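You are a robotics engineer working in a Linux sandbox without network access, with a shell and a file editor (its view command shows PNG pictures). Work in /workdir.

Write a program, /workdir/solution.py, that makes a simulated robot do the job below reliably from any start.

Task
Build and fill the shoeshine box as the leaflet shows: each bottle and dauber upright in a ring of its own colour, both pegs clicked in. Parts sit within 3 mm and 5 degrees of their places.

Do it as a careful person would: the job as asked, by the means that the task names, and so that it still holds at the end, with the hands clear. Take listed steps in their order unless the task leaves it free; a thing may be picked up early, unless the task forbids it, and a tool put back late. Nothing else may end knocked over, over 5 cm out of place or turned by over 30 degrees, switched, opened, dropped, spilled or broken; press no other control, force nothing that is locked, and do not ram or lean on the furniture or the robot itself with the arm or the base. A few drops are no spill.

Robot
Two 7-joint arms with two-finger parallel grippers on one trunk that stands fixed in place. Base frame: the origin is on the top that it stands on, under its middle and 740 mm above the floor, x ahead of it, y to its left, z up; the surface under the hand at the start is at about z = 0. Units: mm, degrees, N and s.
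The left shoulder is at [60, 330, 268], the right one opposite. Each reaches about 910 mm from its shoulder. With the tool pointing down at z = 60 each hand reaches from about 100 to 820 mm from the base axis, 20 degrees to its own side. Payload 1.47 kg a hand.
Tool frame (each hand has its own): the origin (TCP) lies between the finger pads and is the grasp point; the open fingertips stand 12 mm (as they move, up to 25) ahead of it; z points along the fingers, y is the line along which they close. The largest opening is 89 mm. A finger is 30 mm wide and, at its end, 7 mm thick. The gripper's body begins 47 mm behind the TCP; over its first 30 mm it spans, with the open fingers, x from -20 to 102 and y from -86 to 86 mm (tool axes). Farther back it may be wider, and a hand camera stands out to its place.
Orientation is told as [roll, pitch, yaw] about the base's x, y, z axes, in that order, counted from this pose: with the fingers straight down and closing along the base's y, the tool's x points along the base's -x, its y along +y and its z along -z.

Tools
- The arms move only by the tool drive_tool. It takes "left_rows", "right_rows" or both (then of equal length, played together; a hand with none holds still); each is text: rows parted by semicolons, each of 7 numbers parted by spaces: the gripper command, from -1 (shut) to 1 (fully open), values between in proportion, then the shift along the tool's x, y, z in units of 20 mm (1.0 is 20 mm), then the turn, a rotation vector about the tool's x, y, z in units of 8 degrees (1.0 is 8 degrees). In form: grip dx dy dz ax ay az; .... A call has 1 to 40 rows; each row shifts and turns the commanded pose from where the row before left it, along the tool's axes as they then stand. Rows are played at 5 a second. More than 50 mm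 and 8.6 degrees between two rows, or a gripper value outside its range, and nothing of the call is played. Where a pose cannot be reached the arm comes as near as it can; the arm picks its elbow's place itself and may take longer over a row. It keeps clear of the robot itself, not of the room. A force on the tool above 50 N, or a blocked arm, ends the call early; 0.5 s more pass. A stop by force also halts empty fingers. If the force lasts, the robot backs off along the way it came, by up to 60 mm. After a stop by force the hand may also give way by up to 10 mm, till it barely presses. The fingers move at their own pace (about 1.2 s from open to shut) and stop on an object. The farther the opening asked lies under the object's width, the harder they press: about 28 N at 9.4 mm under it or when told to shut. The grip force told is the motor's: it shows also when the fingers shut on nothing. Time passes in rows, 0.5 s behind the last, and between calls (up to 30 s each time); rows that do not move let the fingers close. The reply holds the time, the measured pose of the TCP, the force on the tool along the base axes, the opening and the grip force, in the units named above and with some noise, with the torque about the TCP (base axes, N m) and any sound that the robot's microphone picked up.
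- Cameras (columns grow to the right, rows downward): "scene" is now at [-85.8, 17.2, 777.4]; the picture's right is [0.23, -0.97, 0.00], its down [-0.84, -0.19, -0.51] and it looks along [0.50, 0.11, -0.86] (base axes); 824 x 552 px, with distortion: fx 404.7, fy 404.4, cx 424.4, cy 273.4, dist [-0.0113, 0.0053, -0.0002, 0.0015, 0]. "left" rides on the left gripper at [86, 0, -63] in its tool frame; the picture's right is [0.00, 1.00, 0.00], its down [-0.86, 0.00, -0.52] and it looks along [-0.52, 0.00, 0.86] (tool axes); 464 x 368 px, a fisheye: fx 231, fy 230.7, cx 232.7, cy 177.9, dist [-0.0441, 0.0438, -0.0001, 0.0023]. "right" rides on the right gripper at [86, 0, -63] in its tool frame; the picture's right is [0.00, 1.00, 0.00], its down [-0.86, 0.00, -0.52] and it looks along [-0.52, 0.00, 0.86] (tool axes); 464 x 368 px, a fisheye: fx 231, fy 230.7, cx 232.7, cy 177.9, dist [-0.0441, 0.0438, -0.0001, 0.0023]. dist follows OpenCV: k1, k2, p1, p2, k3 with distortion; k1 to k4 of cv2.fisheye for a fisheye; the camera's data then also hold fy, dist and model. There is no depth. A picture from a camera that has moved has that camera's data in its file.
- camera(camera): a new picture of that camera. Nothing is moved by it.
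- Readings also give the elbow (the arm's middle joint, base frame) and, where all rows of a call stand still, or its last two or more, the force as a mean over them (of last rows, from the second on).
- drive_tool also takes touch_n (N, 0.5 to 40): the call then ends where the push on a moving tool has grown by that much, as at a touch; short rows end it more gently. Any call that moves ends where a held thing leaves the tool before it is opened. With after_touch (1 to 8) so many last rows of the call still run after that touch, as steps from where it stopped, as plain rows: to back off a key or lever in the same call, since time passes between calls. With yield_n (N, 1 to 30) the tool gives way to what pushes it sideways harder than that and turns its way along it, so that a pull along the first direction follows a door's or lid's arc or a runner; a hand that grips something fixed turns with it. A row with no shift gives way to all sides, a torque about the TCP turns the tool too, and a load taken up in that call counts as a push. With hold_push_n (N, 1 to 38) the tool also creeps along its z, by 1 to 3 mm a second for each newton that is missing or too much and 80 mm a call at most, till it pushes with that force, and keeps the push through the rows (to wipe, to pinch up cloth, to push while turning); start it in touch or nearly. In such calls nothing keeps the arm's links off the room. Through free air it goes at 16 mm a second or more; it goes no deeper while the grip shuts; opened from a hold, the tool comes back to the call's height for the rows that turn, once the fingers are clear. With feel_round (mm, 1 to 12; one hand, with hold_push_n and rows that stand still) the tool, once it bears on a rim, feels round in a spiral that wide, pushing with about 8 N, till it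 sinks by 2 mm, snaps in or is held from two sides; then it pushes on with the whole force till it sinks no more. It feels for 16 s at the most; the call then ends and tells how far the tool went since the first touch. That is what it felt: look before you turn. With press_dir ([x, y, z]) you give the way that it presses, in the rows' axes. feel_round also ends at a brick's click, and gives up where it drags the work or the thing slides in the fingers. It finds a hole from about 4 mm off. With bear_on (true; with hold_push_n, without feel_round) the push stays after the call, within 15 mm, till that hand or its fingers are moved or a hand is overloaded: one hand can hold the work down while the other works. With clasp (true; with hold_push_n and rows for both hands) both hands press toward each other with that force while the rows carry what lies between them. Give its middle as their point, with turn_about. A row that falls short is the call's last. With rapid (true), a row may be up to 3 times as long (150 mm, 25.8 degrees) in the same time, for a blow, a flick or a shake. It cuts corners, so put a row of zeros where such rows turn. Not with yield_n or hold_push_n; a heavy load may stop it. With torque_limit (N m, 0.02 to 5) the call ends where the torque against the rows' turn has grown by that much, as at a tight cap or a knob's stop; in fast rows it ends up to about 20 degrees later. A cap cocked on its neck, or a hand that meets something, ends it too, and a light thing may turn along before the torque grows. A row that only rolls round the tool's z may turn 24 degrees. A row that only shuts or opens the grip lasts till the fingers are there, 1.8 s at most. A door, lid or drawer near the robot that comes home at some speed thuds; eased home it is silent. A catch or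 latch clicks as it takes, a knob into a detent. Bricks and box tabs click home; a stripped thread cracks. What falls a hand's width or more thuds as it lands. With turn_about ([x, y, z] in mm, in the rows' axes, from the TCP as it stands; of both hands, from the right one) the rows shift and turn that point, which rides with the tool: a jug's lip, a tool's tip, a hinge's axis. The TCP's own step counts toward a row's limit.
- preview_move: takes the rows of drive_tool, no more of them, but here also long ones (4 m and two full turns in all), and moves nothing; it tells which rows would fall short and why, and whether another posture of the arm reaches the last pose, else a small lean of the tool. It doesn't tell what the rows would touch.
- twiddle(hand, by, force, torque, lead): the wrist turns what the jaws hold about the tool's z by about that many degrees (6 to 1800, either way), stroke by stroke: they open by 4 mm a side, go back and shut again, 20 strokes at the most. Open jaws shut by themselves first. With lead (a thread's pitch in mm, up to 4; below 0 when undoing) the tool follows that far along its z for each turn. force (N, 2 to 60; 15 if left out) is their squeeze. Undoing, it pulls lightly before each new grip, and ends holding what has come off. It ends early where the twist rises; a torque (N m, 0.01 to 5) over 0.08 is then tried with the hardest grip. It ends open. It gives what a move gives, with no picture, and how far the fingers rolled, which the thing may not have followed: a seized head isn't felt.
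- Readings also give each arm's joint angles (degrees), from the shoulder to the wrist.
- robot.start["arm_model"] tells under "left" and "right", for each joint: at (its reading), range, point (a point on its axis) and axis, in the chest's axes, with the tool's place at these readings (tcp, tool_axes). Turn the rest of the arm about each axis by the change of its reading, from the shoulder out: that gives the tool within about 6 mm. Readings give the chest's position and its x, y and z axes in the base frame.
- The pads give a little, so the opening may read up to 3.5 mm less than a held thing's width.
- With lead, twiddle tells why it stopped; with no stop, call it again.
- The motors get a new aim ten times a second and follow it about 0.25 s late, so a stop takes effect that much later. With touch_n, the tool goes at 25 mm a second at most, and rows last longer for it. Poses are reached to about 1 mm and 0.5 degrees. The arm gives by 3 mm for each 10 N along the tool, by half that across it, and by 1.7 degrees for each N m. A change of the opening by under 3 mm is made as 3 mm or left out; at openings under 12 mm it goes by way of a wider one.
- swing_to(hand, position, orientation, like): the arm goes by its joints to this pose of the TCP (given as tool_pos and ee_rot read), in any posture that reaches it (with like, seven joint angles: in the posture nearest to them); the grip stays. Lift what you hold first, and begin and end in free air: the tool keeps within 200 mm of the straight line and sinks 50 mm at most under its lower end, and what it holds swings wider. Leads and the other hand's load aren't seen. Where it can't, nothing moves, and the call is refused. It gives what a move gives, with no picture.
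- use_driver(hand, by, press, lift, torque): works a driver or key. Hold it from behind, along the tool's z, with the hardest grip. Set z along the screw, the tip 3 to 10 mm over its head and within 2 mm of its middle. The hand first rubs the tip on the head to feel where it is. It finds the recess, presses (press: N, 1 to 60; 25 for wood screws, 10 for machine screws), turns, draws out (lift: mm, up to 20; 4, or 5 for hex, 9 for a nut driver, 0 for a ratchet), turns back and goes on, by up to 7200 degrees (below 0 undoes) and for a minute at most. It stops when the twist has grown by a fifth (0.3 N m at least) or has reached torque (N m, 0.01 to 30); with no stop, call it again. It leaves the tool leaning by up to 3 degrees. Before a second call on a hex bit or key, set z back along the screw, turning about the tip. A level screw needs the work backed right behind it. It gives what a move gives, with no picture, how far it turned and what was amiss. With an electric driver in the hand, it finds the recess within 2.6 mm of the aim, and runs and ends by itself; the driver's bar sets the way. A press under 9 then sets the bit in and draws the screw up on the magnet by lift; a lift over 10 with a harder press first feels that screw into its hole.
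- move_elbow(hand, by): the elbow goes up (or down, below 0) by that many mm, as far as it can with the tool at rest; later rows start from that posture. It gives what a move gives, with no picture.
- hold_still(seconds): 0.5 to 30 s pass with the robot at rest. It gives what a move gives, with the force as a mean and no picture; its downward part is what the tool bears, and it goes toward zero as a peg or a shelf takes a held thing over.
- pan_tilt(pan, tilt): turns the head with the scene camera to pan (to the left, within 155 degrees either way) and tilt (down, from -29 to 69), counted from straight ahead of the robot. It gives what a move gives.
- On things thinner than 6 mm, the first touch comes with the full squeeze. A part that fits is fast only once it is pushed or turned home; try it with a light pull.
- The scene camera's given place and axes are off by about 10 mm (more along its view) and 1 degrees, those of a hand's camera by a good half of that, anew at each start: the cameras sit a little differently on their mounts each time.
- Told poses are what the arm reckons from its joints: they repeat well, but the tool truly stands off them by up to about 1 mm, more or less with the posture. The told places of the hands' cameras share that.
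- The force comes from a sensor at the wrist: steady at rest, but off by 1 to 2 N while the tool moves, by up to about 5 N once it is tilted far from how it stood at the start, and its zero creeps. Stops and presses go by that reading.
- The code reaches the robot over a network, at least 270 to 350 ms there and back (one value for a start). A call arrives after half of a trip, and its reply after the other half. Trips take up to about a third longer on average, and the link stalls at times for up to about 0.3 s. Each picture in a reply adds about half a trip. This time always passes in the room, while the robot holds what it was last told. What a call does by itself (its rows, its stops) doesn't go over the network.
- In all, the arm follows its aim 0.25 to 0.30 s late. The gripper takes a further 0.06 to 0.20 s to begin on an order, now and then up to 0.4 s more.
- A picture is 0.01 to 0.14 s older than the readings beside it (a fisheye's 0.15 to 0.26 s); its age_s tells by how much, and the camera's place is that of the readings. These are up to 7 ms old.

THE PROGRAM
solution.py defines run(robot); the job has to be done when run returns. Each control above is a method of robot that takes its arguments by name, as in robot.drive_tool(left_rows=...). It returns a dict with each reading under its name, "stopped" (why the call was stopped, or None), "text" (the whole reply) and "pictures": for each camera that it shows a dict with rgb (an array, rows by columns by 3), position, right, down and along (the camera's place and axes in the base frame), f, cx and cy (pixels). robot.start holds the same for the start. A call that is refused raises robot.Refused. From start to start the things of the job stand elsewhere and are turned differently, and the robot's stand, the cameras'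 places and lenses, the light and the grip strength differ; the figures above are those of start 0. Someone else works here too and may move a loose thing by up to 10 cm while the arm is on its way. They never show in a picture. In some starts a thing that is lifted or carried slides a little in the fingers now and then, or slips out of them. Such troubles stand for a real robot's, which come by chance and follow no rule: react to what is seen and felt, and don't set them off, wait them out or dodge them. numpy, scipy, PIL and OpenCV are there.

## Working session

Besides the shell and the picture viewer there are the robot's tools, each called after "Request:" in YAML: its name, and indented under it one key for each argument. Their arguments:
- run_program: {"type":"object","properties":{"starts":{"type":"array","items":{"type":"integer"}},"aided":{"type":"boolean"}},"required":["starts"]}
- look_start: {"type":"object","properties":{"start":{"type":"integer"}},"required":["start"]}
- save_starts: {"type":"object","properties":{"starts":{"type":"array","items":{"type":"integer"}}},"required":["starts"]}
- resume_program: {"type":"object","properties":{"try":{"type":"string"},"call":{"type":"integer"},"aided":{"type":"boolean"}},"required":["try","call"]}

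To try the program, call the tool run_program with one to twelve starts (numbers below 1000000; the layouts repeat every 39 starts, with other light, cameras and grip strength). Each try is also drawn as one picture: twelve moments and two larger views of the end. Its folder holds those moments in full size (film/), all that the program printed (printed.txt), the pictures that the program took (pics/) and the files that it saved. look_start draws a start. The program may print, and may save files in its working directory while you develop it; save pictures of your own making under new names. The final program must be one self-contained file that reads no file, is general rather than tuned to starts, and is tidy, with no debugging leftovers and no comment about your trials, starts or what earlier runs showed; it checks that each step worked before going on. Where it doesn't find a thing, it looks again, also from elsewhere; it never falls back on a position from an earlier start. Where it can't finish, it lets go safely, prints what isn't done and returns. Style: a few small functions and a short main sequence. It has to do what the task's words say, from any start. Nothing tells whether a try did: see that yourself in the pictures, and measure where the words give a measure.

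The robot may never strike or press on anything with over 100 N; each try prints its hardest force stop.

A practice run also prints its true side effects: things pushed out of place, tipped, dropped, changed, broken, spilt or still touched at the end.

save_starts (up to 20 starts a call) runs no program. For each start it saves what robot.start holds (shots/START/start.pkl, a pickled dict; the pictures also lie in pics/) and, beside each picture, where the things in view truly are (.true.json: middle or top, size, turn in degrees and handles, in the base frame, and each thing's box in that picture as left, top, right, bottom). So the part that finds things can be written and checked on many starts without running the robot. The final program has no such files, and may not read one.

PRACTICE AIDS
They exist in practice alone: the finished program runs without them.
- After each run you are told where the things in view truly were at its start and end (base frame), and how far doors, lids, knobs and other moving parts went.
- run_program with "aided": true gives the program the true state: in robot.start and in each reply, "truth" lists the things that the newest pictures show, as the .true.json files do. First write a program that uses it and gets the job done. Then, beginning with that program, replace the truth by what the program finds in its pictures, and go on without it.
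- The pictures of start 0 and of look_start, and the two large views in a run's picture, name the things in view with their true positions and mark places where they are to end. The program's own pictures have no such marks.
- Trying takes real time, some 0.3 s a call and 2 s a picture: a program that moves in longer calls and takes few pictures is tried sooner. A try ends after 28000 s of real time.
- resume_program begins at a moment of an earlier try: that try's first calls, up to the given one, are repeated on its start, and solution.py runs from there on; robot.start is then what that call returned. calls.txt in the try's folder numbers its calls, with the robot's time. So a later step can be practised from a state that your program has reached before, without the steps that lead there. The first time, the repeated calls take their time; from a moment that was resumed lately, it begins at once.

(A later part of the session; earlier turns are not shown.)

```bash
cd /workdir && cat src/a_geo.py src/b_shapes.py src/c_see.py
```

```text
"""Build and fill the shoeshine box with two arms. Lengths are in mm, angles in degrees."""
from functools import cache
from itertools import product

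import cv2
import numpy as np
from numpy.linalg import inv, norm
from scipy import ndimage
from scipy.spatial import ConvexHull, distance
from scipy.spatial.transform import Rotation


# ---------------------------------------------------------------- geometry

def pose(x=0, y=0, z=0, yaw=0, pitch=0, roll=0):
    T = np.eye(4)
    T[:3, :3] = Rotation.from_euler('xyz', [roll, pitch, yaw], degrees=True).as_matrix()
    T[:3, 3] = x, y, z
    return T


def screw(step):
    """The pose that shifts by step[:3] and turns by the rotation vector step[3:]."""
    T = np.eye(4)
    T[:3, :3], T[:3, 3] = cv2.Rodrigues(np.radians(step[3:]))[0], step[:3]
    return T


def between(A, B):
    """The step, in A's axes, that leads from pose A to pose B."""
    T = inv(A) @ B
    return np.r_[T[:3, 3], Rotation.from_matrix(T[:3, :3]).as_rotvec(degrees=True)]


def placed(T, points):
    return np.asarray(points) @ T[:3, :3].T + T[:3, 3]


def yaw_of(T):
    return np.degrees(np.arctan2(T[1, 0], T[0, 0]))


def wrapped(angle):
    return (angle + 180) % 360 - 180


def downward(x, y, z, yaw=0, lean=0):
    """A tool pose with the fingers down, the camera towards yaw and the hand leaning that way."""
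    return pose(x, y, z, yaw, lean, 180)


# ---------------------------------------------------------------- shapes

def prism(outline, axis, low, high):
    return np.array([np.insert(np.array(outline, float), axis, v, 1) for v in (low, high)])


def box(x0, x1, y0, y1, z0, z1):
    return prism([(x0, y0), (x1, y0), (x1, y1), (x0, y1)], 2, z0, z1)


def mirrored(prisms, axis):
    return prisms + [p * np.where(np.arange(3) == axis, -1, 1) for p in prisms]


def circle(x, y, z, radius, count):
    a = np.arange(count) * 2 * np.pi / count
    return np.c_[x + radius * np.cos(a), y + radius * np.sin(a), z + 0 * a]


def along(a, b, step=3):
    """Points on the line from a to b, each with the line's direction."""
    a, b = np.array([a, b], float)
    count = max(1, int(norm(b - a) / step))
    return np.c_[a + np.outer((np.arange(count) + .5) / count, b - a), np.tile((b - a) / norm(b - a), (count, 1))]


class Shape:
    """Convex prisms, a turned profile of (radius, height) about an upright axis, and drawn marks."""

    def __init__(self, prisms=(), profile=(), axis=(0, 0), circles=(), lines=()):
        self.axis, self.circles = np.r_[axis, 0], circles
        self.bands = [(a, b) for a, b in zip(profile, profile[1:]) if b[1] > a[1]]
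        self.solids = list(prisms) + [np.array([circle(*axis, z, r, 16) for r, z in band]) for band in self.bands]
        self.planes = np.array([np.resize(np.unique(ConvexHull(np.vstack(s)).equations.round(5), axis=0),
                                          (18 if profile else 8, 4)) for s in self.solids])
        edges = [along(*ends) for p in prisms for i in range(p.shape[1])
                 for ends in (p[0, [i - 1, i]], p[1, [i - 1, i]], p[:, i])]
        marks = [along(*ends) for ends in lines]
        for x, y, z, r in list(circles) + [(*axis, z, r) for r, z in profile]:
            rim = circle(x, y, z, r, max(16, int(2 * r)))
            marks.append(np.c_[rim, np.cross([0, 0, 1], rim - [x, y, z]) / r])
        self.lines = np.vstack([e[self.creased(e)] for e in edges] + marks)
        self.radius, self.height = norm(self.lines[:, :2], axis=1).max(), self.lines[:, 2].max()

    def depth(self, points):
        """How far the points lie outside each face of each solid."""
        return np.tensordot(points, self.planes[..., :3], (-1, 2)) + self.planes[..., 3]

    def creased(self, edge):
        """Which points of an edge lie neither inside the shape nor on a flat face of it."""
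        side = np.cross(edge[0, 3:], [.31, .53, .79])
        probes = circle(0, 0, 0, .2 / norm(side), 36) @ [side, np.cross(edge[0, 3:], side), side]
        count = (self.depth(edge[:, None, :3] + probes) < 0).all(3).any(2).sum(1)
        return (abs(count - 18) > 2) & (count < 35)

    def hides(self, points, eye):
        a, b = self.depth(points) + .25, self.depth(eye) + .25
        t = a / (a - b + 1e-9)
        enter, leave = np.where(a > 0, np.where(b > 0, 2, t), 0), np.where(b > 0, t, 1)
        return (enter.max(2) < leave.min(2)).any(1)

    def edges(self, eye):
        """Points and directions of the edges and outlines that are seen from the eye."""
        found = [self.lines]
        x, y, z = eye - self.axis
        for (r0, z0), (r1, z1) in self.bands:
            spread = np.arccos(np.clip((r0 + (r1 - r0) * (z - z0) / (z1 - z0)) / np.hypot(x, y), -1, 1))
            for a in np.arctan2(y, x) + np.array([spread, -spread]):
                found.append(along(*[self.axis + [r * np.cos(a), r * np.sin(a), h] for r, h in ((r0, z0), (r1, z1))], 2))
        found = np.vstack(found)
        return found[~self.hides(found[:, :3], eye)]


def frame_shape():
    wall = prism([(-80, 0), (80, 0), (80, 65), (43, 136), (-43, 136), (-80, 65)], 0, 126, 142)
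    horn = prism([(20.6, 136), (43, 136), (35.7, 150), (20.6, 150)], 0, 126, 142)
    ribs = [box(116, 126, 72.8, 78.8, 12, 62), box(116, 126, 57.2, 63.2, 12, 62)]
    end = [wall, box(116, 126, -57.2, 57.2, 12, 37.5)] + mirrored([horn] + ribs, 1)
    return Shape(mirrored(end, 0) + [box(-126, 126, -80, 80, 0, 12)], circles=[(x, 0, 136, 4.3) for x in (-134, 134)])


def rest_shape():
    outline = [(-103, -9.2, 7.8), (-98, -17, 19), (-90, -23.1, 23.5), (-80, -26.2, 26.5), (-65, -26.5, 27.6),
               (-45, -24.4, 28.2), (-25, -21.4, 29.2), (-10, -21.9, 30.2), (5, -25.6, 32), (20, -30.1, 34),
               (35, -33.9, 34.4), (50, -35.2, 32.8), (65, -36.3, 29.8), (78, -35.4, 24.9), (90, -30.4, 16.6),
               (99, -22.3, 5.6), (103, -15.1, .4)]
    sole = [prism([(a[0], a[1]), (b[0], b[1]), (b[0], b[2]), (a[0], a[2])], 2, 0, 15.7)
            for a, b in zip(outline, outline[1:])]
    slot = box(-25.5, 25.5, -7.6, 7.6, 0, 15.7)[1]
    ribs = [[(36.15 + 11.87 * k + side, y, 17.7) for y in (-24, 14)] for k in range(5) for side in (-3.1, 3.1)]
    return Shape(sole + [box(-48.6, -35.5, -20.2, 20.2, 15.7, 27)], lines=ribs + [slot[[i - 1, i]] for i in range(4)])


RING_X = (-87, -29, 29, 87)
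RING_Y = {'bottle': 27, 'dauber': -35}
SHAPES = {
    'frame': frame_shape(),
    'board': Shape([box(-125.5, 125.5, -4, 4, 0, 50)]),
    'plate': Shape([box(-125, 125, -55.25, 55.25, 0, 8)], [(6, 8), (6, 15), (7.8, 15), (7.8, 32)], (0, -7),
                   [(x, RING_Y[kind], 8, r) for x in RING_X for kind, r in (('bottle', 24.85), ('dauber', 18.7))]),
    'bottle': Shape(profile=[(17.8, 1), (17.8, 16.8), (17.8, 41.6), (17.8, 56), (14.85, 63.3), (14.85, 87)]),
    'dauber': Shape(profile=[(9.6, 0), (9.6, 15.7), (11.8, 15.7), (11.8, 42), (7.2, 55), (8.6, 58), (8.6, 84), (6.1, 86)]),
    'bar': Shape([box(-148, 148, -20, 20, 9.5, 23.5), box(-24.7, 24.7, -6.8, 6.8, 23.5, 38)]
                 + mirrored([box(109, 125, -19, 19, 0, 9.5)], 0), circles=[(x, 0, 23.5, 4.3) for x in (-134, 134)]),
    'peg': Shape(profile=[(3.85, 0), (3.85, 28.5), (8.9, 28.5), (8.9, 39)]),
    'rest': rest_shape(),
    'rack': Shape([box(-92, 92, -20, 20, -6, 14)]),
    'block': Shape([box(-45, 45, -23, 23, 0, 32)], circles=[(x, 0, 32, 4.3) for x in (-23, 23)]),
    'leaflet': Shape([prism([(-75, 6), (75, 266), (77, 265), (-63, 5)], 1, -210, 210)]),
}


def balls(x0, x1, y0, y1, z0, z1, radius):
    """Balls (x, y, z, radius) that fill a box."""
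    rows = [np.linspace(a + radius, b - radius, int(np.ceil((b - a - 2 * radius) / radius / 1.5)) + 1)
            for a, b in ((x0, x1), (y0, y1), (z0, z1))]
    return np.array(list(product(*rows, [radius])))


def moved(T, spheres):
    return np.c_[placed(T, spheres[:, :3]), spheres[:, 3]]


def tip_ahead(opening):
    return np.interp(opening, [20, 40, 64, 89], [25, 24.5, 21, 12])


@cache
def hand_balls(opening):
    w, tip = opening / 2, tip_ahead(opening)
    finger = np.vstack([balls(-15, 15, w, w + 8, tip - 42, tip, 4), balls(-15, 15, w, w + 22, tip - 58, tip - 38, 8),
                        balls(-10, 10, w + 4, w + 41, -85, tip - 50, 10)])
    return np.vstack([finger, finger * [1, -1, 1, 1], balls(-22, 33, -50, 50, -85, -47, 12),
                      balls(-39, 39, -52, 52, -260, -70, 39), balls(-59, -31, -22, 22, -126, -78, 12),
                      balls(72, 104, -22, 22, -104, -61, 12), balls(40, 80, -15, 15, -130, -95, 15)])


def rod(a, b, radius):
    return np.array([[*p, radius] for p in np.linspace(a, b, int(norm(np.subtract(b, a)) / radius * 1.5) + 2)])


MAST = np.vstack([rod((0, 0, 0), (0, 0, 10), 50), balls(-110, 60, -28, 28, 40, 104, 14), rod((-10, 0, 90), (-70, 0, 750), 22)])

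COLUMNS = np.vstack([rod((60, y, 0), (60, y, 300), 56) for y in (330, -330)])


# ---------------------------------------------------------------- seeing

CAMERA = pose(86.25, 0, -63, pitch=-31.17) @ pose(yaw=90)


class Thing:
    def __init__(self, kind, T, colour=None):
        self.kind, self.pose, self.colour, self.shape = kind, T, colour, SHAPES[kind]
        self.hinge = np.eye(4)

    def __str__(self):
        return f'{self.colour} {self.kind}' if self.colour else self.kind

    def hides(self, points, eye):
        back = inv(self.pose)
        return self.shape.hides(placed(back, points), placed(back, eye))


class Picture:
    """A hand camera's picture. Its mount is the correction that leads from the told place to the true one."""

    def __init__(self, data, mount):
        self.data, self.mount, self.rgb = data, mount, data['rgb']
        self.told = pose(*data['position'])
        self.told[:3, :3] = Rotation.from_matrix(np.c_[data['right'], data['down'], data['along']]).as_matrix()
        self.light = (self.rgb.astype(np.float32) / 255) ** 1.3

    @property
    def pose(self):
        return self.told @ self.mount

    def project(self, points):
        d = self.data
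        x, y, z = np.moveaxis(placed(inv(self.pose), points), -1, 0)
        r = np.hypot(x, y) + 1e-9
        angle = np.minimum(np.arctan2(r, z), 1.5)
        scale = angle * np.polyval(np.r_[d['dist'][::-1], 1], angle ** 2) / r
        return np.stack([d['cx'] + d['f'] * x * scale, d['cy'] + d['fy'] * y * scale], -1)

    def frame(self, opening):
        """Mark where the picture shows neither the hand nor the dark rim of the lens."""
        self.open = np.zeros(self.rgb.shape[:2], np.uint8)
        cv2.circle(self.open, (int(self.data['cx']), int(self.data['cy'])), 236, 1, -1)
        self.open[:4] = self.open[-4:] = self.open[:, :4] = self.open[:, -4:] = 0
        return self.leave_out(moved(self.told @ inv(CAMERA), hand_balls(opening)))

    def leave_out(self, spheres):
        local = placed(inv(self.pose), spheres[:, :3])
        ahead = local[:, 2] > spheres[:, 3] + 12
        size = 1.1 * self.data['f'] * np.arcsin(spheres[ahead, 3] / norm(local[ahead], axis=1)) + 3
        for (u, v), r in zip(self.project(spheres[ahead, :3]), size):
            cv2.circle(self.open, (int(u), int(v)), int(r), 0, -1)
        return self

    def balance(self):
        """Tints (red over green, green over blue, brightness) as they differ from the grey of the table."""
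        self.leave_out(np.vstack([MAST, COLUMNS]))
        table = self.project(np.array(list(product(range(0, 700, 8), range(-600, 600, 8), [0]))))
        red, green, blue = np.log(cv2.GaussianBlur(self.rgb, (0, 0), .6).astype(np.float32) + 8).transpose(2, 0, 1)
        self.tints = np.dstack([red - green, green - blue, np.maximum(np.maximum(red, green), blue)])
        seen, grey = sample(self.tints, table[sample(self.open, table) > 0]), np.zeros(3)
        for _ in range(3):
            off = norm((seen - grey)[:, :2], axis=1)
            grey = np.median(seen[off <= np.quantile(off, .35)], axis=0)
        self.tints -= np.float32(grey)
        return self

    def beside(self, things):
        """Where the picture shows none of these things."""
        free = self.open.copy()
        for thing in things:
            for solid in thing.shape.solids:
                corners = placed(thing.pose, np.vstack(solid))
                hull = cv2.convexHull(self.project(np.vstack(corners + corners[:, None]) / 2).round().astype(np.int32))
                cv2.fillConvexPoly(free, hull, 0)
                cv2.polylines(free, [hull], True, 0, 2)
        return free

    def match(self, thing, others, reach):
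        """For points on the thing's edges: how their pixel moves with them, the gap to an edge, and its strength."""
        eye = self.pose[:3, 3]
        edges = thing.shape.edges(placed(inv(thing.pose), eye))
        points, ways = placed(thing.pose, edges[:, :3]), edges[:, 3:] @ thing.pose[:3, :3].T
        pixels = self.project(points)
        seen = sample(self.open, pixels) > 0
        for other in others:
            if other is not thing:
                seen[seen] = ~other.hides(points[seen], eye)
        points, ways, pixels = points[seen], ways[seen], pixels[seen]
        slope = self.project(points[:, None] + np.eye(3)) - pixels[:, None]
        way = np.einsum('ni,nij->nj', ways, slope)
        way /= norm(way, axis=1, keepdims=True) + 1e-9
        across = way[:, ::-1] * [-1, 1]
        aside, ahead = [abs(a @ pixels.T - (a * pixels).sum(1, keepdims=True)) for a in (across, way)]
        lone = ~((aside > .5) & (aside < 3) & (ahead < 2.2)).any(1) | (reach > 3)
        gap, strength = self.nearest_edge(pixels[lone], way[lone], across[lone], reach)
        return points[lone], np.einsum('nij,nj->ni', slope[lone], across[lone]), gap, strength

    def nearest_edge(self, pixels, way, across, reach):
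        steps = np.arange(-reach - 2, reach + 2.1, .5)
        line = pixels[:, None] + steps[:, None] * across[:, None]
        light = sum(sample(self.light, line + k * way[:, None], cv2.INTER_CUBIC) for k in (-1.2, 0, 1.2)) / 3
        light = light * 200 / (abs(light).mean((1, 2), keepdims=True) + 1e-3) ** .23
        rise = norm(light[:, 4:] + light[:, 3:-1] - light[:, 1:-3] - light[:, :-4], axis=2) / 5
        steps, rows, expected = steps[3:-3], np.arange(len(pixels)), np.zeros(len(pixels))
        if reach > 4:
            shifts = np.array([s for s in product(steps[::2], repeat=2) if norm(s) <= steps[-1]])
            votes = np.minimum(rise, 20)[rows, np.rint(2 * (shifts @ across.T - steps[0])).astype(int) + 1].sum(1)
            expected = across @ shifts[np.argmax(votes * (1 - .1 * norm(shifts, axis=1) / reach))]
        peaks = (rise[:, 1:-1] >= rise[:, :-2]) & (rise[:, 1:-1] > rise[:, 2:])
        worth = peaks * np.sqrt(rise[:, 1:-1]) * np.exp(-((steps - expected[:, None]) / min(reach, 4)) ** 2)
        best = worth.argmax(1)
        a, b, c = rise[rows, best], rise[rows, best + 1], rise[rows, best + 2]
        gap = steps[best] + np.clip(.25 * (a - c) / (a - 2 * b + c - 1e-9), -.5, .5)
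        return gap, np.clip((b - 4) / 10, 0, 1) * peaks[rows, best]


def sample(image, pixels, method=cv2.INTER_NEAREST):
    if not pixels.size:
        return np.zeros(pixels.shape[:-1] + image.shape[2:])
    values = cv2.remap(image, pixels.reshape(len(pixels), -1, 2).astype(np.float32), None, method)
    return values.reshape(pixels.shape[:-1] + image.shape[2:])


def levers(T, points, pulls):
    """How the pulls at these points grow with a step of the body at pose T."""
    pulls = pulls @ T[:3, :3]
    return np.c_[pulls, np.radians(np.cross(placed(inv(T), points), pulls))]


def fit(slacks, pictures, others=(), reaches=(10, 4, 2, 2), mount_slack=(0,) * 6):
    """Move the things, each within its slack, till their edges lie on those in the pictures.

    Gives for each thing the share of its edges that were found there.
    """
    things = list(slacks)
    firmness = 1 / (np.concatenate([*slacks.values(), mount_slack]) + 1e-3) ** 2
    gone = np.zeros(len(firmness))
    for reach in reaches:
        blocks = []
        for picture, (k, thing) in product(pictures, enumerate(things)):
            points, pulls, gap, strength = picture.match(thing, {*things, *others}, reach)
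            block = np.zeros((len(gap), len(gone)))
            block[:, 6 * k:6 * k + 6] = levers(thing.pose @ thing.hinge, points, pulls)
            block[:, -6:] = -levers(picture.pose, points, pulls)
            blocks.append((block, gap, strength, np.full(len(gap), k)))
        slope, gap, strength, owner = map(np.concatenate, zip(*blocks))
        step = np.zeros(len(gone))
        for width in reach * np.array([1, .5, .25, .2, .2]):
            weighted = slope.T * strength / (1 + ((slope @ step - gap) / width) ** 2)
            step = np.linalg.solve(weighted @ slope + np.diag(firmness), weighted @ gap - firmness * gone)
        gone += step
        for thing, own in zip(things, step.reshape(-1, 6)):
            thing.pose = thing.pose @ thing.hinge @ screw(own) @ inv(thing.hinge)
        pictures[0].mount[:] = pictures[0].mount @ screw(step[-6:])
    found = (strength > .2) & (abs(slope @ step - gap) < 1)
    return [found[owner == k].sum() / max((owner == k).sum(), 25) for k in range(len(things))]


# ---------------------------------------------------------------- finding

MATERIALS = {  # the middle and the spread of their tints
    'oak': ((.31, .35, 0), (.13, .16, 1)), 'walnut': ((.33, .24, -.3), (.14, .17, 1)),
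    'pine': ((.17, .33, .15), (.11, .15, .7)), 'brass': ((.25, .85, 0), (.22, .36, 1)),
    'paper': ((.05, .08, .5), (.12, .14, .33)), 'black': ((.02, 0, -1.2), (.13, .13, .9)),
    'brown': ((.37, .22, -.4), (.16, .17, .9)), 'red': ((.95, .03, 0), (.42, .17, 1)),
    'blue': ((-.24, -.48, -.2), (.25, .28, 1)),
}
LOOKS = {  # materials, or None for the thing's own colour, and the heights where they show
    'frame': (('walnut', 11), ('walnut', 125)), 'plate': (('pine', 7),), 'rest': (('walnut', 15), ('brass', 26)),
    'bar': (('oak', 23),), 'board': (('oak', 49),), 'block': (('pine', 31),), 'leaflet': (('paper', 8),),
    'bottle': ((None, 86), (None, 55)), 'dauber': ((None, 78), ('pine', 34)), 'peg': (('brass', 36),),
}
COLOURS = ('black', 'brown', 'red', 'blue')
FOOT = {'board': 6}
ROUND = ('bottle', 'dauber', 'peg')
YAWS = {'plate': range(0, 360, 4), 'rest': range(0, 360, 4), 'frame': range(0, 180, 3), 'bar': range(0, 180, 3),
        'board': range(0, 180, 2), 'block': range(0, 180, 10), 'leaflet': range(-30, 31, 2)}
TABLE = (-40, 800, -800, 800)
CELL = 2.5


def layer(pictures, masks, material, z, area):
    """From above: how much the pictures agree that this material is at height z."""
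    size = [int((area[k + 1] - area[k]) / CELL / 4) for k in (0, 2)]
    x, y = np.meshgrid(*[area[2 * k] + (np.arange(size[k]) * 4 + 1.5) * CELL for k in (0, 1)])
    middle, spread = np.float32(MATERIALS[material])
    total, views = 0, .4
    for picture, mask in zip(pictures, masks):
        off = ((picture.tints - middle) ** 2) @ spread ** -2
        like = mask / (1 + off * off * off)
        pixels = cv2.resize(picture.project(np.dstack([x, y, z + 0 * x])), None, fx=4, fy=4)
        total, views = total + sample(like, pixels, cv2.INTER_LINEAR), views + sample(mask, pixels)
    return np.float32(total / views)


def stencil(shape, z):
    """From above: weights for the shape's section at height z, and against a band around it."""
    reach = int(shape.radius / CELL) + 6
    x, y = np.meshgrid(*[np.arange(-reach, reach + 1) * CELL] * 2)
    inside = (shape.depth(np.dstack([x, y, z + 0 * x])) <= 0).all(3).any(2)
    for cx, cy, _, radius in shape.circles:
        inside &= np.hypot(x - cx, y - cy) > radius
    band = ndimage.binary_dilation(inside, iterations=5) & ~ndimage.binary_dilation(inside)
    return np.float32(inside / inside.sum() - band / band.sum())


def spot(thing, pictures, known, area=TABLE):
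    """Put the thing where the pictures look most like it, apart from the known things. Gives the likeness."""
    masks, foot, best = [p.beside(known) for p in pictures], FOOT.get(thing.kind, 0), -1
    pairs = [(layer(pictures, masks, material or thing.colour, foot + z, area), stencil(thing.shape, z))
             for material, z in LOOKS[thing.kind]]
    for yaw in YAWS.get(thing.kind, [0]):
        turn = cv2.getRotationMatrix2D((len(pairs[0][1]) // 2,) * 2, -yaw, 1)
        score = np.mean([cv2.filter2D(seen, -1, cv2.warpAffine(weights, turn, weights.shape), borderType=cv2.BORDER_CONSTANT)
                         for seen, weights in pairs], axis=0)
        _, top, _, (u, v) = cv2.minMaxLoc(score)
        if top > best:
            best, thing.pose = top, pose(area[0] + u * CELL, area[2] + v * CELL, foot, yaw)
    return best
```

```bash
cd /workdir && cat src/d_arm.py src/e_plan.py
```

```text
# ---------------------------------------------------------------- arms

CRUISE = 290


class Arm:
    def __init__(self, robot, name, side):
        self.robot, self.name, self.side, self.model = robot, name, side, robot.start['arm_model'][name]
        self.chest = pose(*robot.start['chest position'])
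        self.shoulder = placed(self.chest, self.model['point'][0])
        self.mount, self.bias, self.opening, self.barred = np.eye(4), np.zeros(3), 89, []
        self.read(robot.start)

    def read(self, reply):
        own = {key[len(self.name) + 1:]: value for key, value in reply.items() if key.startswith(self.name)}
        self.tool = pose(*(own['tool_pos'] + self.bias), *own['ee_rot'][::-1]) @ pose(pitch=180)
        self.joints, self.width, self.force = np.array(own['joint angles']), own['grip_width'], own['wrist_force']
        self.reply = reply
        return reply['stopped']

    def chain(self, joints):
        """The tool's pose, and a point and the axis of each joint, at these angles."""
        T, points, axes = self.chest, [], []
        for point, axis, turn in zip(self.model['point'], np.array(self.model['axis']), joints - self.model['at']):
            points.append(placed(T, point))
            axes.append(T[:3, :3] @ axis)
            T = T @ screw(np.r_[point, axis * turn]) @ screw(np.r_[np.negative(point), 0, 0, 0])
        return T @ np.r_[np.c_[np.transpose(self.model['tool_axes']), self.model['tcp']], [[0, 0, 0, 1]]], points, axes

    def own(self, x, y, z, yaw, lean):
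        """A pose that is given for the left arm, on this arm's side."""
        return downward(x, self.side * y, z, self.side * yaw, lean)

    def bearing(self, T):
        x, y, _ = T[:3, 3] - self.shoulder
        return np.degrees(np.arctan2(y, x))

    def posture(self, T):
        """Joint angles that give this pose with the elbow straight above."""
        bearing, free = self.bearing(T), [0, 1, 3, 4, 5, 6]
        joints = np.array([-self.side * bearing, -10, 0, 120, 0, 70, self.side * wrapped(yaw_of(T) - bearing)])
        for _ in range(30):
            tool, points, axes = self.chain(joints)
            miss = np.r_[T[:3, 3] - tool[:3, 3], 3.5 * tool[:3, :3] @ between(tool, T)[3:]]
            if norm(miss) < .1:
                break
            slope = np.c_[np.radians(np.cross(axes, tool[:3, 3] - points)), 3.5 * np.array(axes)].T[:, free]
            step = np.linalg.solve(slope.T @ slope + .03 * np.eye(6), slope.T @ miss)
            joints[free] += step * min(1, 20 / abs(step).max())
        return joints

    def swing(self, T):
        turn = Rotation.from_matrix((T @ pose(pitch=180))[:3, :3]).as_euler('xyz', degrees=True)
        return self.read(self.robot.swing_to(hand=self.name, position=(T[:3, 3] - self.bias).tolist(),
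                                             orientation=turn.tolist(), like=self.posture(T).tolist()))

    def rows(self, T, pace, start=None):
        way = between(self.tool if start is None else start, T)
        count = int(max(norm(way[:3]) / pace, norm(way[3:]) / min(pace, 7))) + 1
        steps = [between(screw(way * k / count), screw(way * (k + 1) / count)) / [20, 20, 20, 8, 8, 8] for k in range(count)]
        return [' '.join(f'{v:.5f}' for v in (self.opening / 44.5 - 1, *step)) for step in steps]

    def move(self, T, pace=45, **options):
        """Go straight to a pose, by pace mm a row. Gives why the move was stopped, if it was."""
        rows = self.rows(T, pace)
        for k in range(0, len(rows), 40):
            stopped = self.read(self.robot.drive_tool(**{self.name + '_rows': '; '.join(rows[k:k + 40])}, **options))
            if stopped:
                return stopped

    def fingers(self, opening):
        self.opening = opening
        return self.move(self.tool)

    def settle(self, T, pace=8):
        """Go to a pose and take out what is left of the way."""
        for _ in range(3):
            stopped, left = self.move(T, pace), between(self.tool, T)
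            if stopped or norm(left[:3]) < .3 and norm(left[3:]) < .2:
                return stopped

    def rise(self):
        return self.move(above(self.tool)) if self.tool[2, 3] < CRUISE - 10 else None

    def hub(self, T, bearings=(-50, 45), least=290):
        """The pose like T from which the arm can swing clear of the mast, its own column and the leaflet."""
        bearing = self.bearing(T)
        safe = self.side * np.clip(self.side * bearing, *bearings)
        reach = np.clip(norm(T[:2, 3] - self.shoulder[:2]), least, 420)
        hub = pose(*self.shoulder[:2], CRUISE + 15, safe) @ pose(reach, yaw=-bearing)
        hub[:3, :3] = hub[:3, :3] @ T[:3, :3]
        return hub

    def travel(self, T):
        """Go high over the table to a place above T, if the hand can get down to T from there."""
        stopped = self.rise()
        if not stopped and norm((self.hub(self.tool) - self.tool)[:2, 3]) > 30:
            stopped = self.move(self.hub(self.tool))
        stopped = stopped or self.swing(self.hub(T))
        if not stopped and abs(self.bearing(self.tool) - self.bearing(T)) > 8:
            stopped = self.swing(self.hub(T, (-120, 120), 220))
        way = self.rows(above(T), 45) + self.rows(T, 45, above(T))
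        if not stopped and 'every row is in reach' not in self.robot.preview_move(**{self.name + '_rows': '; '.join(way)}):
            self.barred.append(T)
            return 'out of reach'
        return stopped or self.move(above(T))

    def span(self, T):
        """How far the wrist is from the shoulder."""
        arm = placed(T, [0, 0, -247]) - self.shoulder
        return np.hypot(arm @ T[:3, 2], norm(np.cross(arm, T[:3, 2])) - 76)

    def ease(self, T, opening, things):
        """The room in mm that the hand has at T, less something for a cramped or stretched arm."""
        near, far = self.span(T), self.span(above(T))
        twist = abs(wrapped(yaw_of(T) - self.bearing(T)))
        own, other = norm(T[:2, 3] - self.shoulder[:2] * [[1, 1], [1, -1]], axis=1)
        if min(near, own) < 100 or far > 630 or twist > 160 or any(abs(between(T, B)).max() < 10 for B in self.barred):
            return -99
        strain = np.maximum([150 - near, far - 590, twist - 135, (240 - other) / 2], 0).sum()
        return clearance(moved(T, hand_balls(opening)), things) - strain / 12

    def look(self):
        picture = Picture(self.robot.camera(camera=self.name)['pictures'][self.name], self.mount)
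        tool = picture.told @ inv(CAMERA)
        self.bias, self.tool = self.bias + tool[:3, 3] - self.tool[:3, 3], tool
        return picture.frame(round(self.width))


def above(T):
    return pose(z=max(CRUISE - T[2, 3], 0)) @ T


def clearance(spheres, things, most=12):
    centres, radii = spheres[:, :3], spheres[:, 3]
    gaps = [distance.cdist(centres, MAST[:, :3]) - MAST[:, 3] - 10, distance.cdist(centres[:, :2], COLUMNS[[0, -1], :2]) - 66]
    least = min(most, (np.hstack(gaps).min(1) - radii).min())
    for thing in things:
        local = placed(inv(thing.pose), centres)
        near = (norm(local[:, :2], axis=1) - radii < thing.shape.radius + most) & (local[:, 2] - radii < thing.shape.height + most)
        if near.any():
            least = min(least, (thing.shape.depth(local[near]).max(2).min(1) - radii[near]).min())
    return least


# ---------------------------------------------------------------- planning

PINCH = {  # where the fingers take each kind of thing, and its width there
    'board': ((0, 0, 36), 8), 'plate': ((0, -7, 21), 15.6), 'bottle': ((0, 0, 74), 29.7), 'dauber': ((0, 0, 70), 17.2),
    'bar': ((0, 0, 36), 13.6), 'peg': ((0, 0, 40.5), 17.8), 'rest': ((-20, 3.9, 12), 53),
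}
WIDE, NARROW = 16, 8


def turns(kind):
    """The turns after which a thing looks the same."""
    return [pose(yaw=a) for a in range(0, 360, 15 if kind in ROUND else 180 if kind in ('board', 'bar') else 360)]


def grips(kind):
    """Tool poses in the thing's own axes, each with a cost."""
    (x, y, z), width = PINCH[kind]
    yaws = {'plate': range(0, 360, 15), 'rest': (0, 180)}.get(kind, [0])
    shifts = (0, 30, -30, 60, -60) if kind == 'board' else [0]
    for yaw, shift, lean in product(yaws, shifts, (0, 15, -15, 30, -30)):
        slant = np.sin(np.radians(lean))
        on_pad = pose((12 if kind in RING_Y else -16) * slant, 0, 10 - 6 * abs(slant) - tip_ahead(width))
        grip = downward(x + shift, y, z, yaw, lean) @ on_pad
        yield abs(lean) / 10 + abs(shift) / 20 + (kind == 'plate') * abs(yaw % 180 - 90) / 30, grip


def easiest(arm, kind, poses, grip, spare, things):
    """Of these poses of a thing and their likes, the one where this grip is easiest, and how easy it is."""
    opening = round(PINCH[kind][1] + spare)
    options = [(arm.ease(T @ turn @ grip, opening, things), T @ turn) for T in poses for turn in turns(kind)]
    return max(options, key=lambda o: o[0] - abs(wrapped(yaw_of(o[1] @ grip) - arm.bearing(o[1]))) / 400)


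def plan(arms, thing, seats, things):
    """The best way to bring a thing to one of the seats: its worth, the arm, and the tool's pose for taking it."""
    others, best = [t for t in things if t is not thing], (-99, None, None)
    for (cost, grip), arm in product(sorted(grips(thing.kind), key=lambda g: g[0]), arms):
        if best[0] > 13 - cost:
            break
        taking, T = easiest(arm, thing.kind, [thing.pose], grip, WIDE, others)
        if taking > 0:
            setting, _ = easiest(arm, thing.kind, seats, grip, NARROW, others)
            worth = min(taking, setting) + max(taking, setting) / 6 - cost - norm(T[:2, 3] - arm.shoulder[:2]) / 1000
            if setting > 0 and worth > best[0]:
                best = worth, arm, T @ grip
    return best


def free_spots(thing, things):
    """Places on the table, in reach of both arms, with the most room around them."""
    others = [t for t in things if t is not thing]
    spots = [pose(x, y) for x in range(130, 480, 25) for y in range(-250, 251, 25)]
    return sorted(spots, key=lambda T: abs(T[1, 3]) / 20 - clearance(np.array([[*T[:2, 3], 20, 0]]), others, 90))[:3]
```

```bash
cd /workdir && cat src/f_job.py dev/run.py dev/l.sh dev/g.py dev/ld.py dev/sub.py
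```

```text
# ---------------------------------------------------------------- the job

VIEWS = [(330, 560, 380, 40, -15), (470, 300, 400, 0, -20), (400, 0, 380, -10, -10), (200, 30, 380, -90, -10),
         (330, 130, 380, 90, -10), (150, 620, 360, 85, -10)]
PARK = (290, 710, 360, 60, 0)
ENTRIES = {'board': (57, 30), 'plate': (120, 0), 'bottle': (41, 0), 'dauber': (41, 0), 'bar': (30, 60), 'peg': (37, 0), 'rest': (22, 65)}
NUDGES = [(0, 0), (0, 0), (.8, 0), (-.8, 0), (0, .8), (0, -.8), (1.5, 0), (-1.5, 0), (0, 1.5), (0, -1.5)]
ON_TABLE, IN_HAND = (3, 3, .7, 0, 0, 2), (1, 1, 1, 1, 2, 1)


class Failed(Exception):
    pass


def check(trouble):
    if trouble:
        raise Failed(trouble)


class Job:
    def __init__(self, robot):
        self.arms = [Arm(robot, 'left', 1), Arm(robot, 'right', -1)]
        self.built, self.about = [Thing('frame', None)], [Thing('leaflet', None), Thing('block', None)]
        self.loose = ([Thing(kind, None) for kind in ('plate', 'rest', 'bar', 'board', 'board')]
                      + [Thing(kind, None, colour) for kind, colour in product(RING_Y, COLOURS)]
                      + [Thing('peg', None), Thing('peg', None)])

    def known(self, but=None):
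        return [t for t in self.built + self.about + self.loose if t is not but and t.pose is not None]

    def part(self, kind):
        return next(t for t in self.built + self.loose + self.about if t.kind == kind)

    def park(self, but=None):
        for arm in self.arms:
            if arm is not but and norm(between(arm.tool, arm.own(*PARK))) > 20:
                check(arm.travel(arm.own(*PARK)))

    def look_around(self):
        self.park()
        pictures = []
        for arm in self.arms:
            for view in VIEWS:
                check(arm.swing(arm.own(*view)))
                pictures.append(arm.look().balance())
            check(arm.swing(arm.own(*PARK)))
        return pictures

    def find(self, thing, pictures, area=TABLE):
        likeness = spot(thing, pictures, self.known(thing), area)
        slack = (10, 10, 10, 2, 2, 5) if thing.kind == 'leaflet' else (10, 10, 0, 0, 0, 0 if thing.kind in ROUND else 5)
        fit({thing: slack}, pictures, self.known(), (14, 6, 3) if thing.kind == 'leaflet' else (5, 3, 2))
        return likeness

    def survey(self):
        pictures = self.look_around()
        marks = [self.part(kind) for kind in ('frame', 'plate', 'rest')]
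        for thing in marks:
            spot(thing, pictures, self.known())
        for arm in self.arms:
            own = [p for p in pictures if p.mount is arm.mount]
            fit(dict.fromkeys(marks, (10, 10, 0, 0, 0, 5)), own, (), (14, 6, 4, 3, 2), (5, 5, 6, 1, 1, 1))
            for picture in own:
                picture.frame(89).balance()
        self.find(self.part('leaflet'), pictures, (400, 900, -800, 800))
        for thing in self.loose[2:5] + [self.part('block')] + self.loose[5:]:
            self.find(thing, pictures)
        self.about += [Thing('rack', t.pose) for t in self.loose if t.kind == 'board']

    def seats(self, thing):
        """The part that takes this thing, and the free places for it in that part's axes."""
        base = self.part('plate' if thing.kind in RING_Y else 'bar' if thing.kind in ('peg', 'rest') else 'frame')
        if thing.kind in RING_Y:
            return base, [pose(RING_X[COLOURS.index(thing.colour)], RING_Y[thing.kind], -25.5)]
        toe = 180 * (base.pose[:3, 0] @ self.part('plate').pose[:3, 0] < 0)
        places = {'board': [pose(0, y, 12) for y in (-68, 68)], 'plate': [pose(0, 0, 37.5, yaw) for yaw in (0, 180)],
                  'bar': [pose(0, 0, 126.5)], 'peg': [pose(x, 0, -5) for x in (-134, 134)], 'rest': [pose(0, 0, 23.5, toe)]}
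        return base, [T for T in places[thing.kind]
                      if all(norm((t.pose - base.pose @ T)[:3, 3]) > 10 for t in self.built if t.kind == thing.kind)]

    def goals(self, thing):
        base, places = self.seats(thing)
        return [pose(z=8 * (thing.kind == 'peg')) @ base.pose @ T for T in places]

    def search(self, arm, thing):
        """Look for a thing near its last place, and failing that for all loose things on the whole table."""
        check(arm.rise())
        x, y, reach = *thing.pose[:2, 3], thing.shape.radius + 130
        likeness = self.find(thing, [arm.look().balance()], (x - reach, x + reach, y - reach, y + reach))
        if likeness < .3:
            pictures = self.look_around()
            for other in self.loose:
                self.find(other, pictures)

    def take(self, arm, thing, T):
        (_, _, pinch), width = PINCH[thing.kind]
        grip, pictures = inv(thing.pose) @ T, []
        self.park(but=arm)
        arm.opening = width + WIDE
        check(arm.travel(T))
        for height in thing.shape.height - pinch + 30, 0:
            pictures.append(arm.look())
            if fit({thing: ON_TABLE}, pictures[-1:], self.known(), (8, 4, 2))[0] < .45:
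                self.search(arm, thing)
                raise Failed('it has been moved')
            fit({thing: ON_TABLE}, pictures, self.known(), (3, 2))
            T = pose(z=height) @ thing.pose @ grip
            stopped = arm.move(T) if height else arm.move(T, 5, touch_n=5)
            check(norm((arm.tool - T)[:3, 3]) > 3 and (stopped or 'the hand fell short'))
        arm.fingers(0)
        if not -6 < arm.width - width < 3:
            arm.fingers(width + WIDE)
            raise Failed('the fingers missed it')
        arm.held = inv(arm.tool) @ thing.pose
        thing.hinge = inv(arm.held) @ pose(z=15)
        check(arm.rise())

    def watch(self, arm, thing, base, pictures):
        """Measure how the thing lies in the hand and, with the earlier pictures, where the part that takes it is."""
        picture, before = arm.look(), base.pose
        thing.pose = arm.tool @ arm.held
        fit({thing: IN_HAND}, [picture], self.known(), (10, 5, 3, 2))
        arm.held, picture.open = inv(arm.tool) @ thing.pose, picture.beside([thing])
        pictures.append(picture)
        fit({base: ON_TABLE}, pictures, self.known(thing), (6, 3, 2))
        for other in self.built:
            if other is not base:
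                other.pose = base.pose @ inv(before) @ other.pose

    def insert(self, arm, thing, base, seat):
        def over(x, y, z, yaw=0):
            return base.pose @ pose(x, y, z) @ seat @ pose(yaw=yaw) @ inv(arm.held)

        (top, aside), pictures = ENTRIES[thing.kind], []
        self.watch(arm, thing, base, pictures)
        if thing.kind == 'board':
            aside, pictures = -np.sign(seat[1, 3]) * aside, []
            check(arm.move(over(0, aside, 145, 12)) or arm.move(over(0, aside, top, 12), 5, touch_n=6))
        else:
            aside = max(aside, -aside, key=lambda y: arm.ease(over(0, y, top), 20, self.about))
        for x, y in NUDGES:
            check(arm.move(over(0, aside, top), 4 if thing.kind == 'board' else 45))
            self.watch(arm, thing, base, pictures)
            check(arm.settle(over(x, y, top), 15))
            for force in 5, 10:
                arm.move(over(x, y, -2), 3, touch_n=force)
                short = (arm.tool - over(x, y, 0))[2, 3]
                if short < (12 if thing.kind == 'peg' else 2.5):
                    return
                if short > top - 12:
                    break
            check(arm.move(over(x, y, top), 10))
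            pictures = []
        raise Failed('it does not go in')

    def put(self, arm, thing):
        base, _ = self.seats(thing)
        ease, T = easiest(arm, thing.kind, self.goals(thing), inv(arm.held), NARROW, self.known(thing))
        seat = inv(base.pose) @ pose(z=-8 * (thing.kind == 'peg')) @ T
        check(arm.travel(T @ inv(arm.held)))
        self.insert(arm, thing, base, seat)
        if thing.kind == 'peg':
            arm.move(pose(z=-20) @ arm.tool, 1.5, touch_n=26)
        thing.pose, thing.hinge = arm.tool @ arm.held, np.eye(4)
        arm.fingers(PINCH[thing.kind][1] + NARROW)
        self.loose.remove(thing)
        self.built.append(thing)
        check(arm.rise())

    def build(self, kind):
        for _ in range(10):
            plans = [(plan(self.arms, t, self.goals(t), self.known()), t) for t in self.loose if t.kind == kind]
            if not plans:
                return
            (_, arm, T), thing = max(plans, key=lambda p: p[0][0])
            check(arm is None and f'no grip reaches the {thing}')
            try:
                self.take(arm, thing, T)
            except Failed as trouble:
                print(f'{thing}: {trouble}')
                continue
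            self.put(arm, thing)


def run(robot):
    job = Job(robot)
    job.survey()
    for kind in 'board', 'plate', 'bottle', 'dauber', 'bar', 'peg', 'rest':
        job.build(kind)
    job.park()
exec(open('/workdir/dev/lib.py').read())
import traceback
LOG=open('log.txt','w'); N=[0]; TRUTH={}; TIME={}; SEEN={}; JOB=[None]; T0=time.time()
def log(*a): print(*a,file=LOG,flush=True)
def f1(v): return '['+' '.join('%.1f'%x for x in np.ravel(v))+']'
class Spy:
    def __init__(s,r): s.r=r; s.start=r.start; s.Refused=r.Refused
    def __getattr__(s,k):
        def call(**kw):
            N[0]+=1
            t0=time.time()
            try: r=getattr(s.r,k)(**kw); TIME[k]=TIME.get(k,0)+np.array([1,time.time()-t0])
            except s.r.Refused as e: N[0]-=0; log(N[0],k,'REFUSED',e); raise
            if r.get('truth'): TRUTH['t']=r['truth']
            h='left' if 'left_rows' in kw or kw.get('hand')=='left' else 'right'
            opt={a:b for a,b in kw.items() if not a.endswith('rows')}
            snd={a:b for a,b in r.items() if 'sound' in a or 'hear' in a}
            if k=='drive_tool' and (opt or r['stopped'] or snd): log('  ',N[0],h[0],opt,'z%.1f'%r[h+'_tool_pos'][2],'F',f1(r[h+'_wrist_force']),'M',r[h+'_moment'],'w',r[h+'_grip_width'],(r['stopped'] or '')[:100],snd or '')
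            elif r.get('stopped'): log('  ',N[0],k,r['stopped'])
            elif k=='preview_move' and 'every row is in reach' not in r: log('  ',N[0],r['text'][:300])
            return r
        return call
def true_err(t):
    c=[o for o in from_truth(TRUTH.get('t',[])) if o.kind==t.kind]
    if not c: return ''
    o=min(c,key=lambda o:norm((o.pose-t.pose)[:3,3])); e=(t.pose-o.pose)[:3,3]
    return ' err%s'%f1(e)+('' if t.kind in ROUND else ' %.1f'%((yaw_of(t.pose)-yaw_of(o.pose)+90)%180-90))
_fit=fit
def fit(slacks,pictures,others=(),*a,**k):
    before={t:t.pose for t in slacks}; r=_fit(slacks,pictures,others,*a,**k)
    if len(pictures)<5:
        log('  ',N[0],'fit%d'%len(pictures),' | '.join('%s %s q%.2f%s'%(t,f1(between(before[t]@t.hinge,t.pose@t.hinge)),q,true_err(t)) for t,q in zip(slacks,r)))
        p=pictures[-1]; old=SEEN.setdefault(N[0],[p.open,{}]); old[1].update({t:(before[t],slacks[t]) for t in slacks if t not in old[1]})
        pickle.dump((p.data,p.mount,old[0],[(t.kind,t.colour,old[1].get(t,[t.pose])[0],t.pose,t.hinge,old[1].get(t,[0,None])[1]) for t in {*old[1],*others}]),open('fit%03d.pkl'%N[0],'wb'))
    return r
_spot=spot
def spot(thing,pictures,known,*a):
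    r=_spot(thing,pictures,known,*a)
    if len(pictures)<5 or JOB[0].built[1:] or r<.3: log('  ',N[0],'spot',thing,'%.2f'%r,f1(thing.pose[:3,3]))
    return r
def traced(name):
    f=getattr(Job,name)
    def g(s,*a,**k):
        JOB[0]=s
        log(N[0],name,*[x.name if isinstance(x,Arm) else '%s yaw%.0f lean%.0f'%(f1(x[:3,3]),yaw_of(x),np.degrees(np.arcsin(-x[2,0]))) if isinstance(x,np.ndarray) else x for x in a if not isinstance(x,list)])
        try: return f(s,*a,**k)
        except Failed as e: log(N[0],name,'FAILED',e); raise
        finally:
            pickle.dump(([(t.kind,t.colour,t.pose,t.hinge) for t in s.built],[(t.kind,t.colour,t.pose,t.hinge) for t in s.about],[(t.kind,t.colour,t.pose,t.hinge) for t in s.loose],[{k:v for k,v in vars(a).items() if k in('mount','bias','opening','model','held')} for a in s.arms]),open('state%03d.pkl'%N[0],'wb'))
            if name=='survey': log('mounts',*[f1(between(np.eye(4),a.mount)) for a in s.arms])
    setattr(Job,name,g)
for _n in('survey','take','put'): traced(_n)
_fi=Arm.fingers
def fingers(s,w):
    r=_fi(s,w); log('  ',N[0],'fingers',w,'->',s.width,r or ''); return r
Arm.fingers=fingers
_se=Arm.settle
def settle(s,T,*a):
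    n=N[0]; r=_se(s,T,*a); log('  ',N[0],'settle x%d'%(N[0]-n),f1(between(s.tool,T))); return r
Arm.settle=settle
_run=run
def run(robot):
    try: _run(Spy(robot))
    finally: log('END',N[0],'real %.0f'%(time.time()-T0),TIME)
#!/bin/bash
# l.sh RUN FROM TO
awk -v a=${2:-0} -v b=${3:-99999} '$1+0>=a&&$1+0<=b' /workdir/runs/$1*/log.txt | sed -E -e "s/stopped in row ([0-9]*) \([a-z]* hand\): the force on the tool changed.*/TOUCH\1/" -e "s/-?\b0\.0\b/0/g; s/ +/ /g; s/\{'touch_n': /t/; s/\}//" | cut -c1-${W:-200}
exec(open('/workdir/dev/ld.py').read())
ims=[]
for n in sys.argv[2:]:
    p,T=load(sys.argv[1],int(n)); im=overlay(p,[t for t in T if t.slack],T).copy(); cv2.putText(im,n,(10,30),0,1,(255,255,0),2); ims.append(im if len(sys.argv)<5 else cv2.resize(im,None,fx=.66,fy=.66,interpolation=cv2.INTER_AREA))
save('a',grid(ims,min(len(ims),2 if len(ims)<5 else 3)))
exec(open('/workdir/dev/lib.py').read())
def load(run,n):
    d=glob.glob('/workdir/runs/'+run+'*')[0]; data,mount,op,ts=pickle.load(open(d+'/fit%03d.pkl'%n,'rb'))
    p=Picture(data,mount); p.open=op; T=[]
    for k,c,b,a,h,s in ts:
        t=Thing(k,a,c); t.hinge,t.before,t.slack=h,b,s; T.append(t)
    return p,T
def on_plane(p,uv,z):
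    X=np.r_[p.pose[:2,3],z]
    for _ in range(30):
        u=p.project(X); J=(p.project(X+np.eye(3)[:2])-u).T; d=np.linalg.solve(J,uv-u); X[:2]+=d*min(1,40/norm(d))
    return X
def sub(f,*pairs):
    f='/workdir/'+f; s=open(f).read()
    for a,b in zip(pairs[::2],pairs[1::2]):
        assert s.count(a)==1,(f,a,s.count(a)); s=s.replace(a,b)
    open(f,'w').write(s)
```

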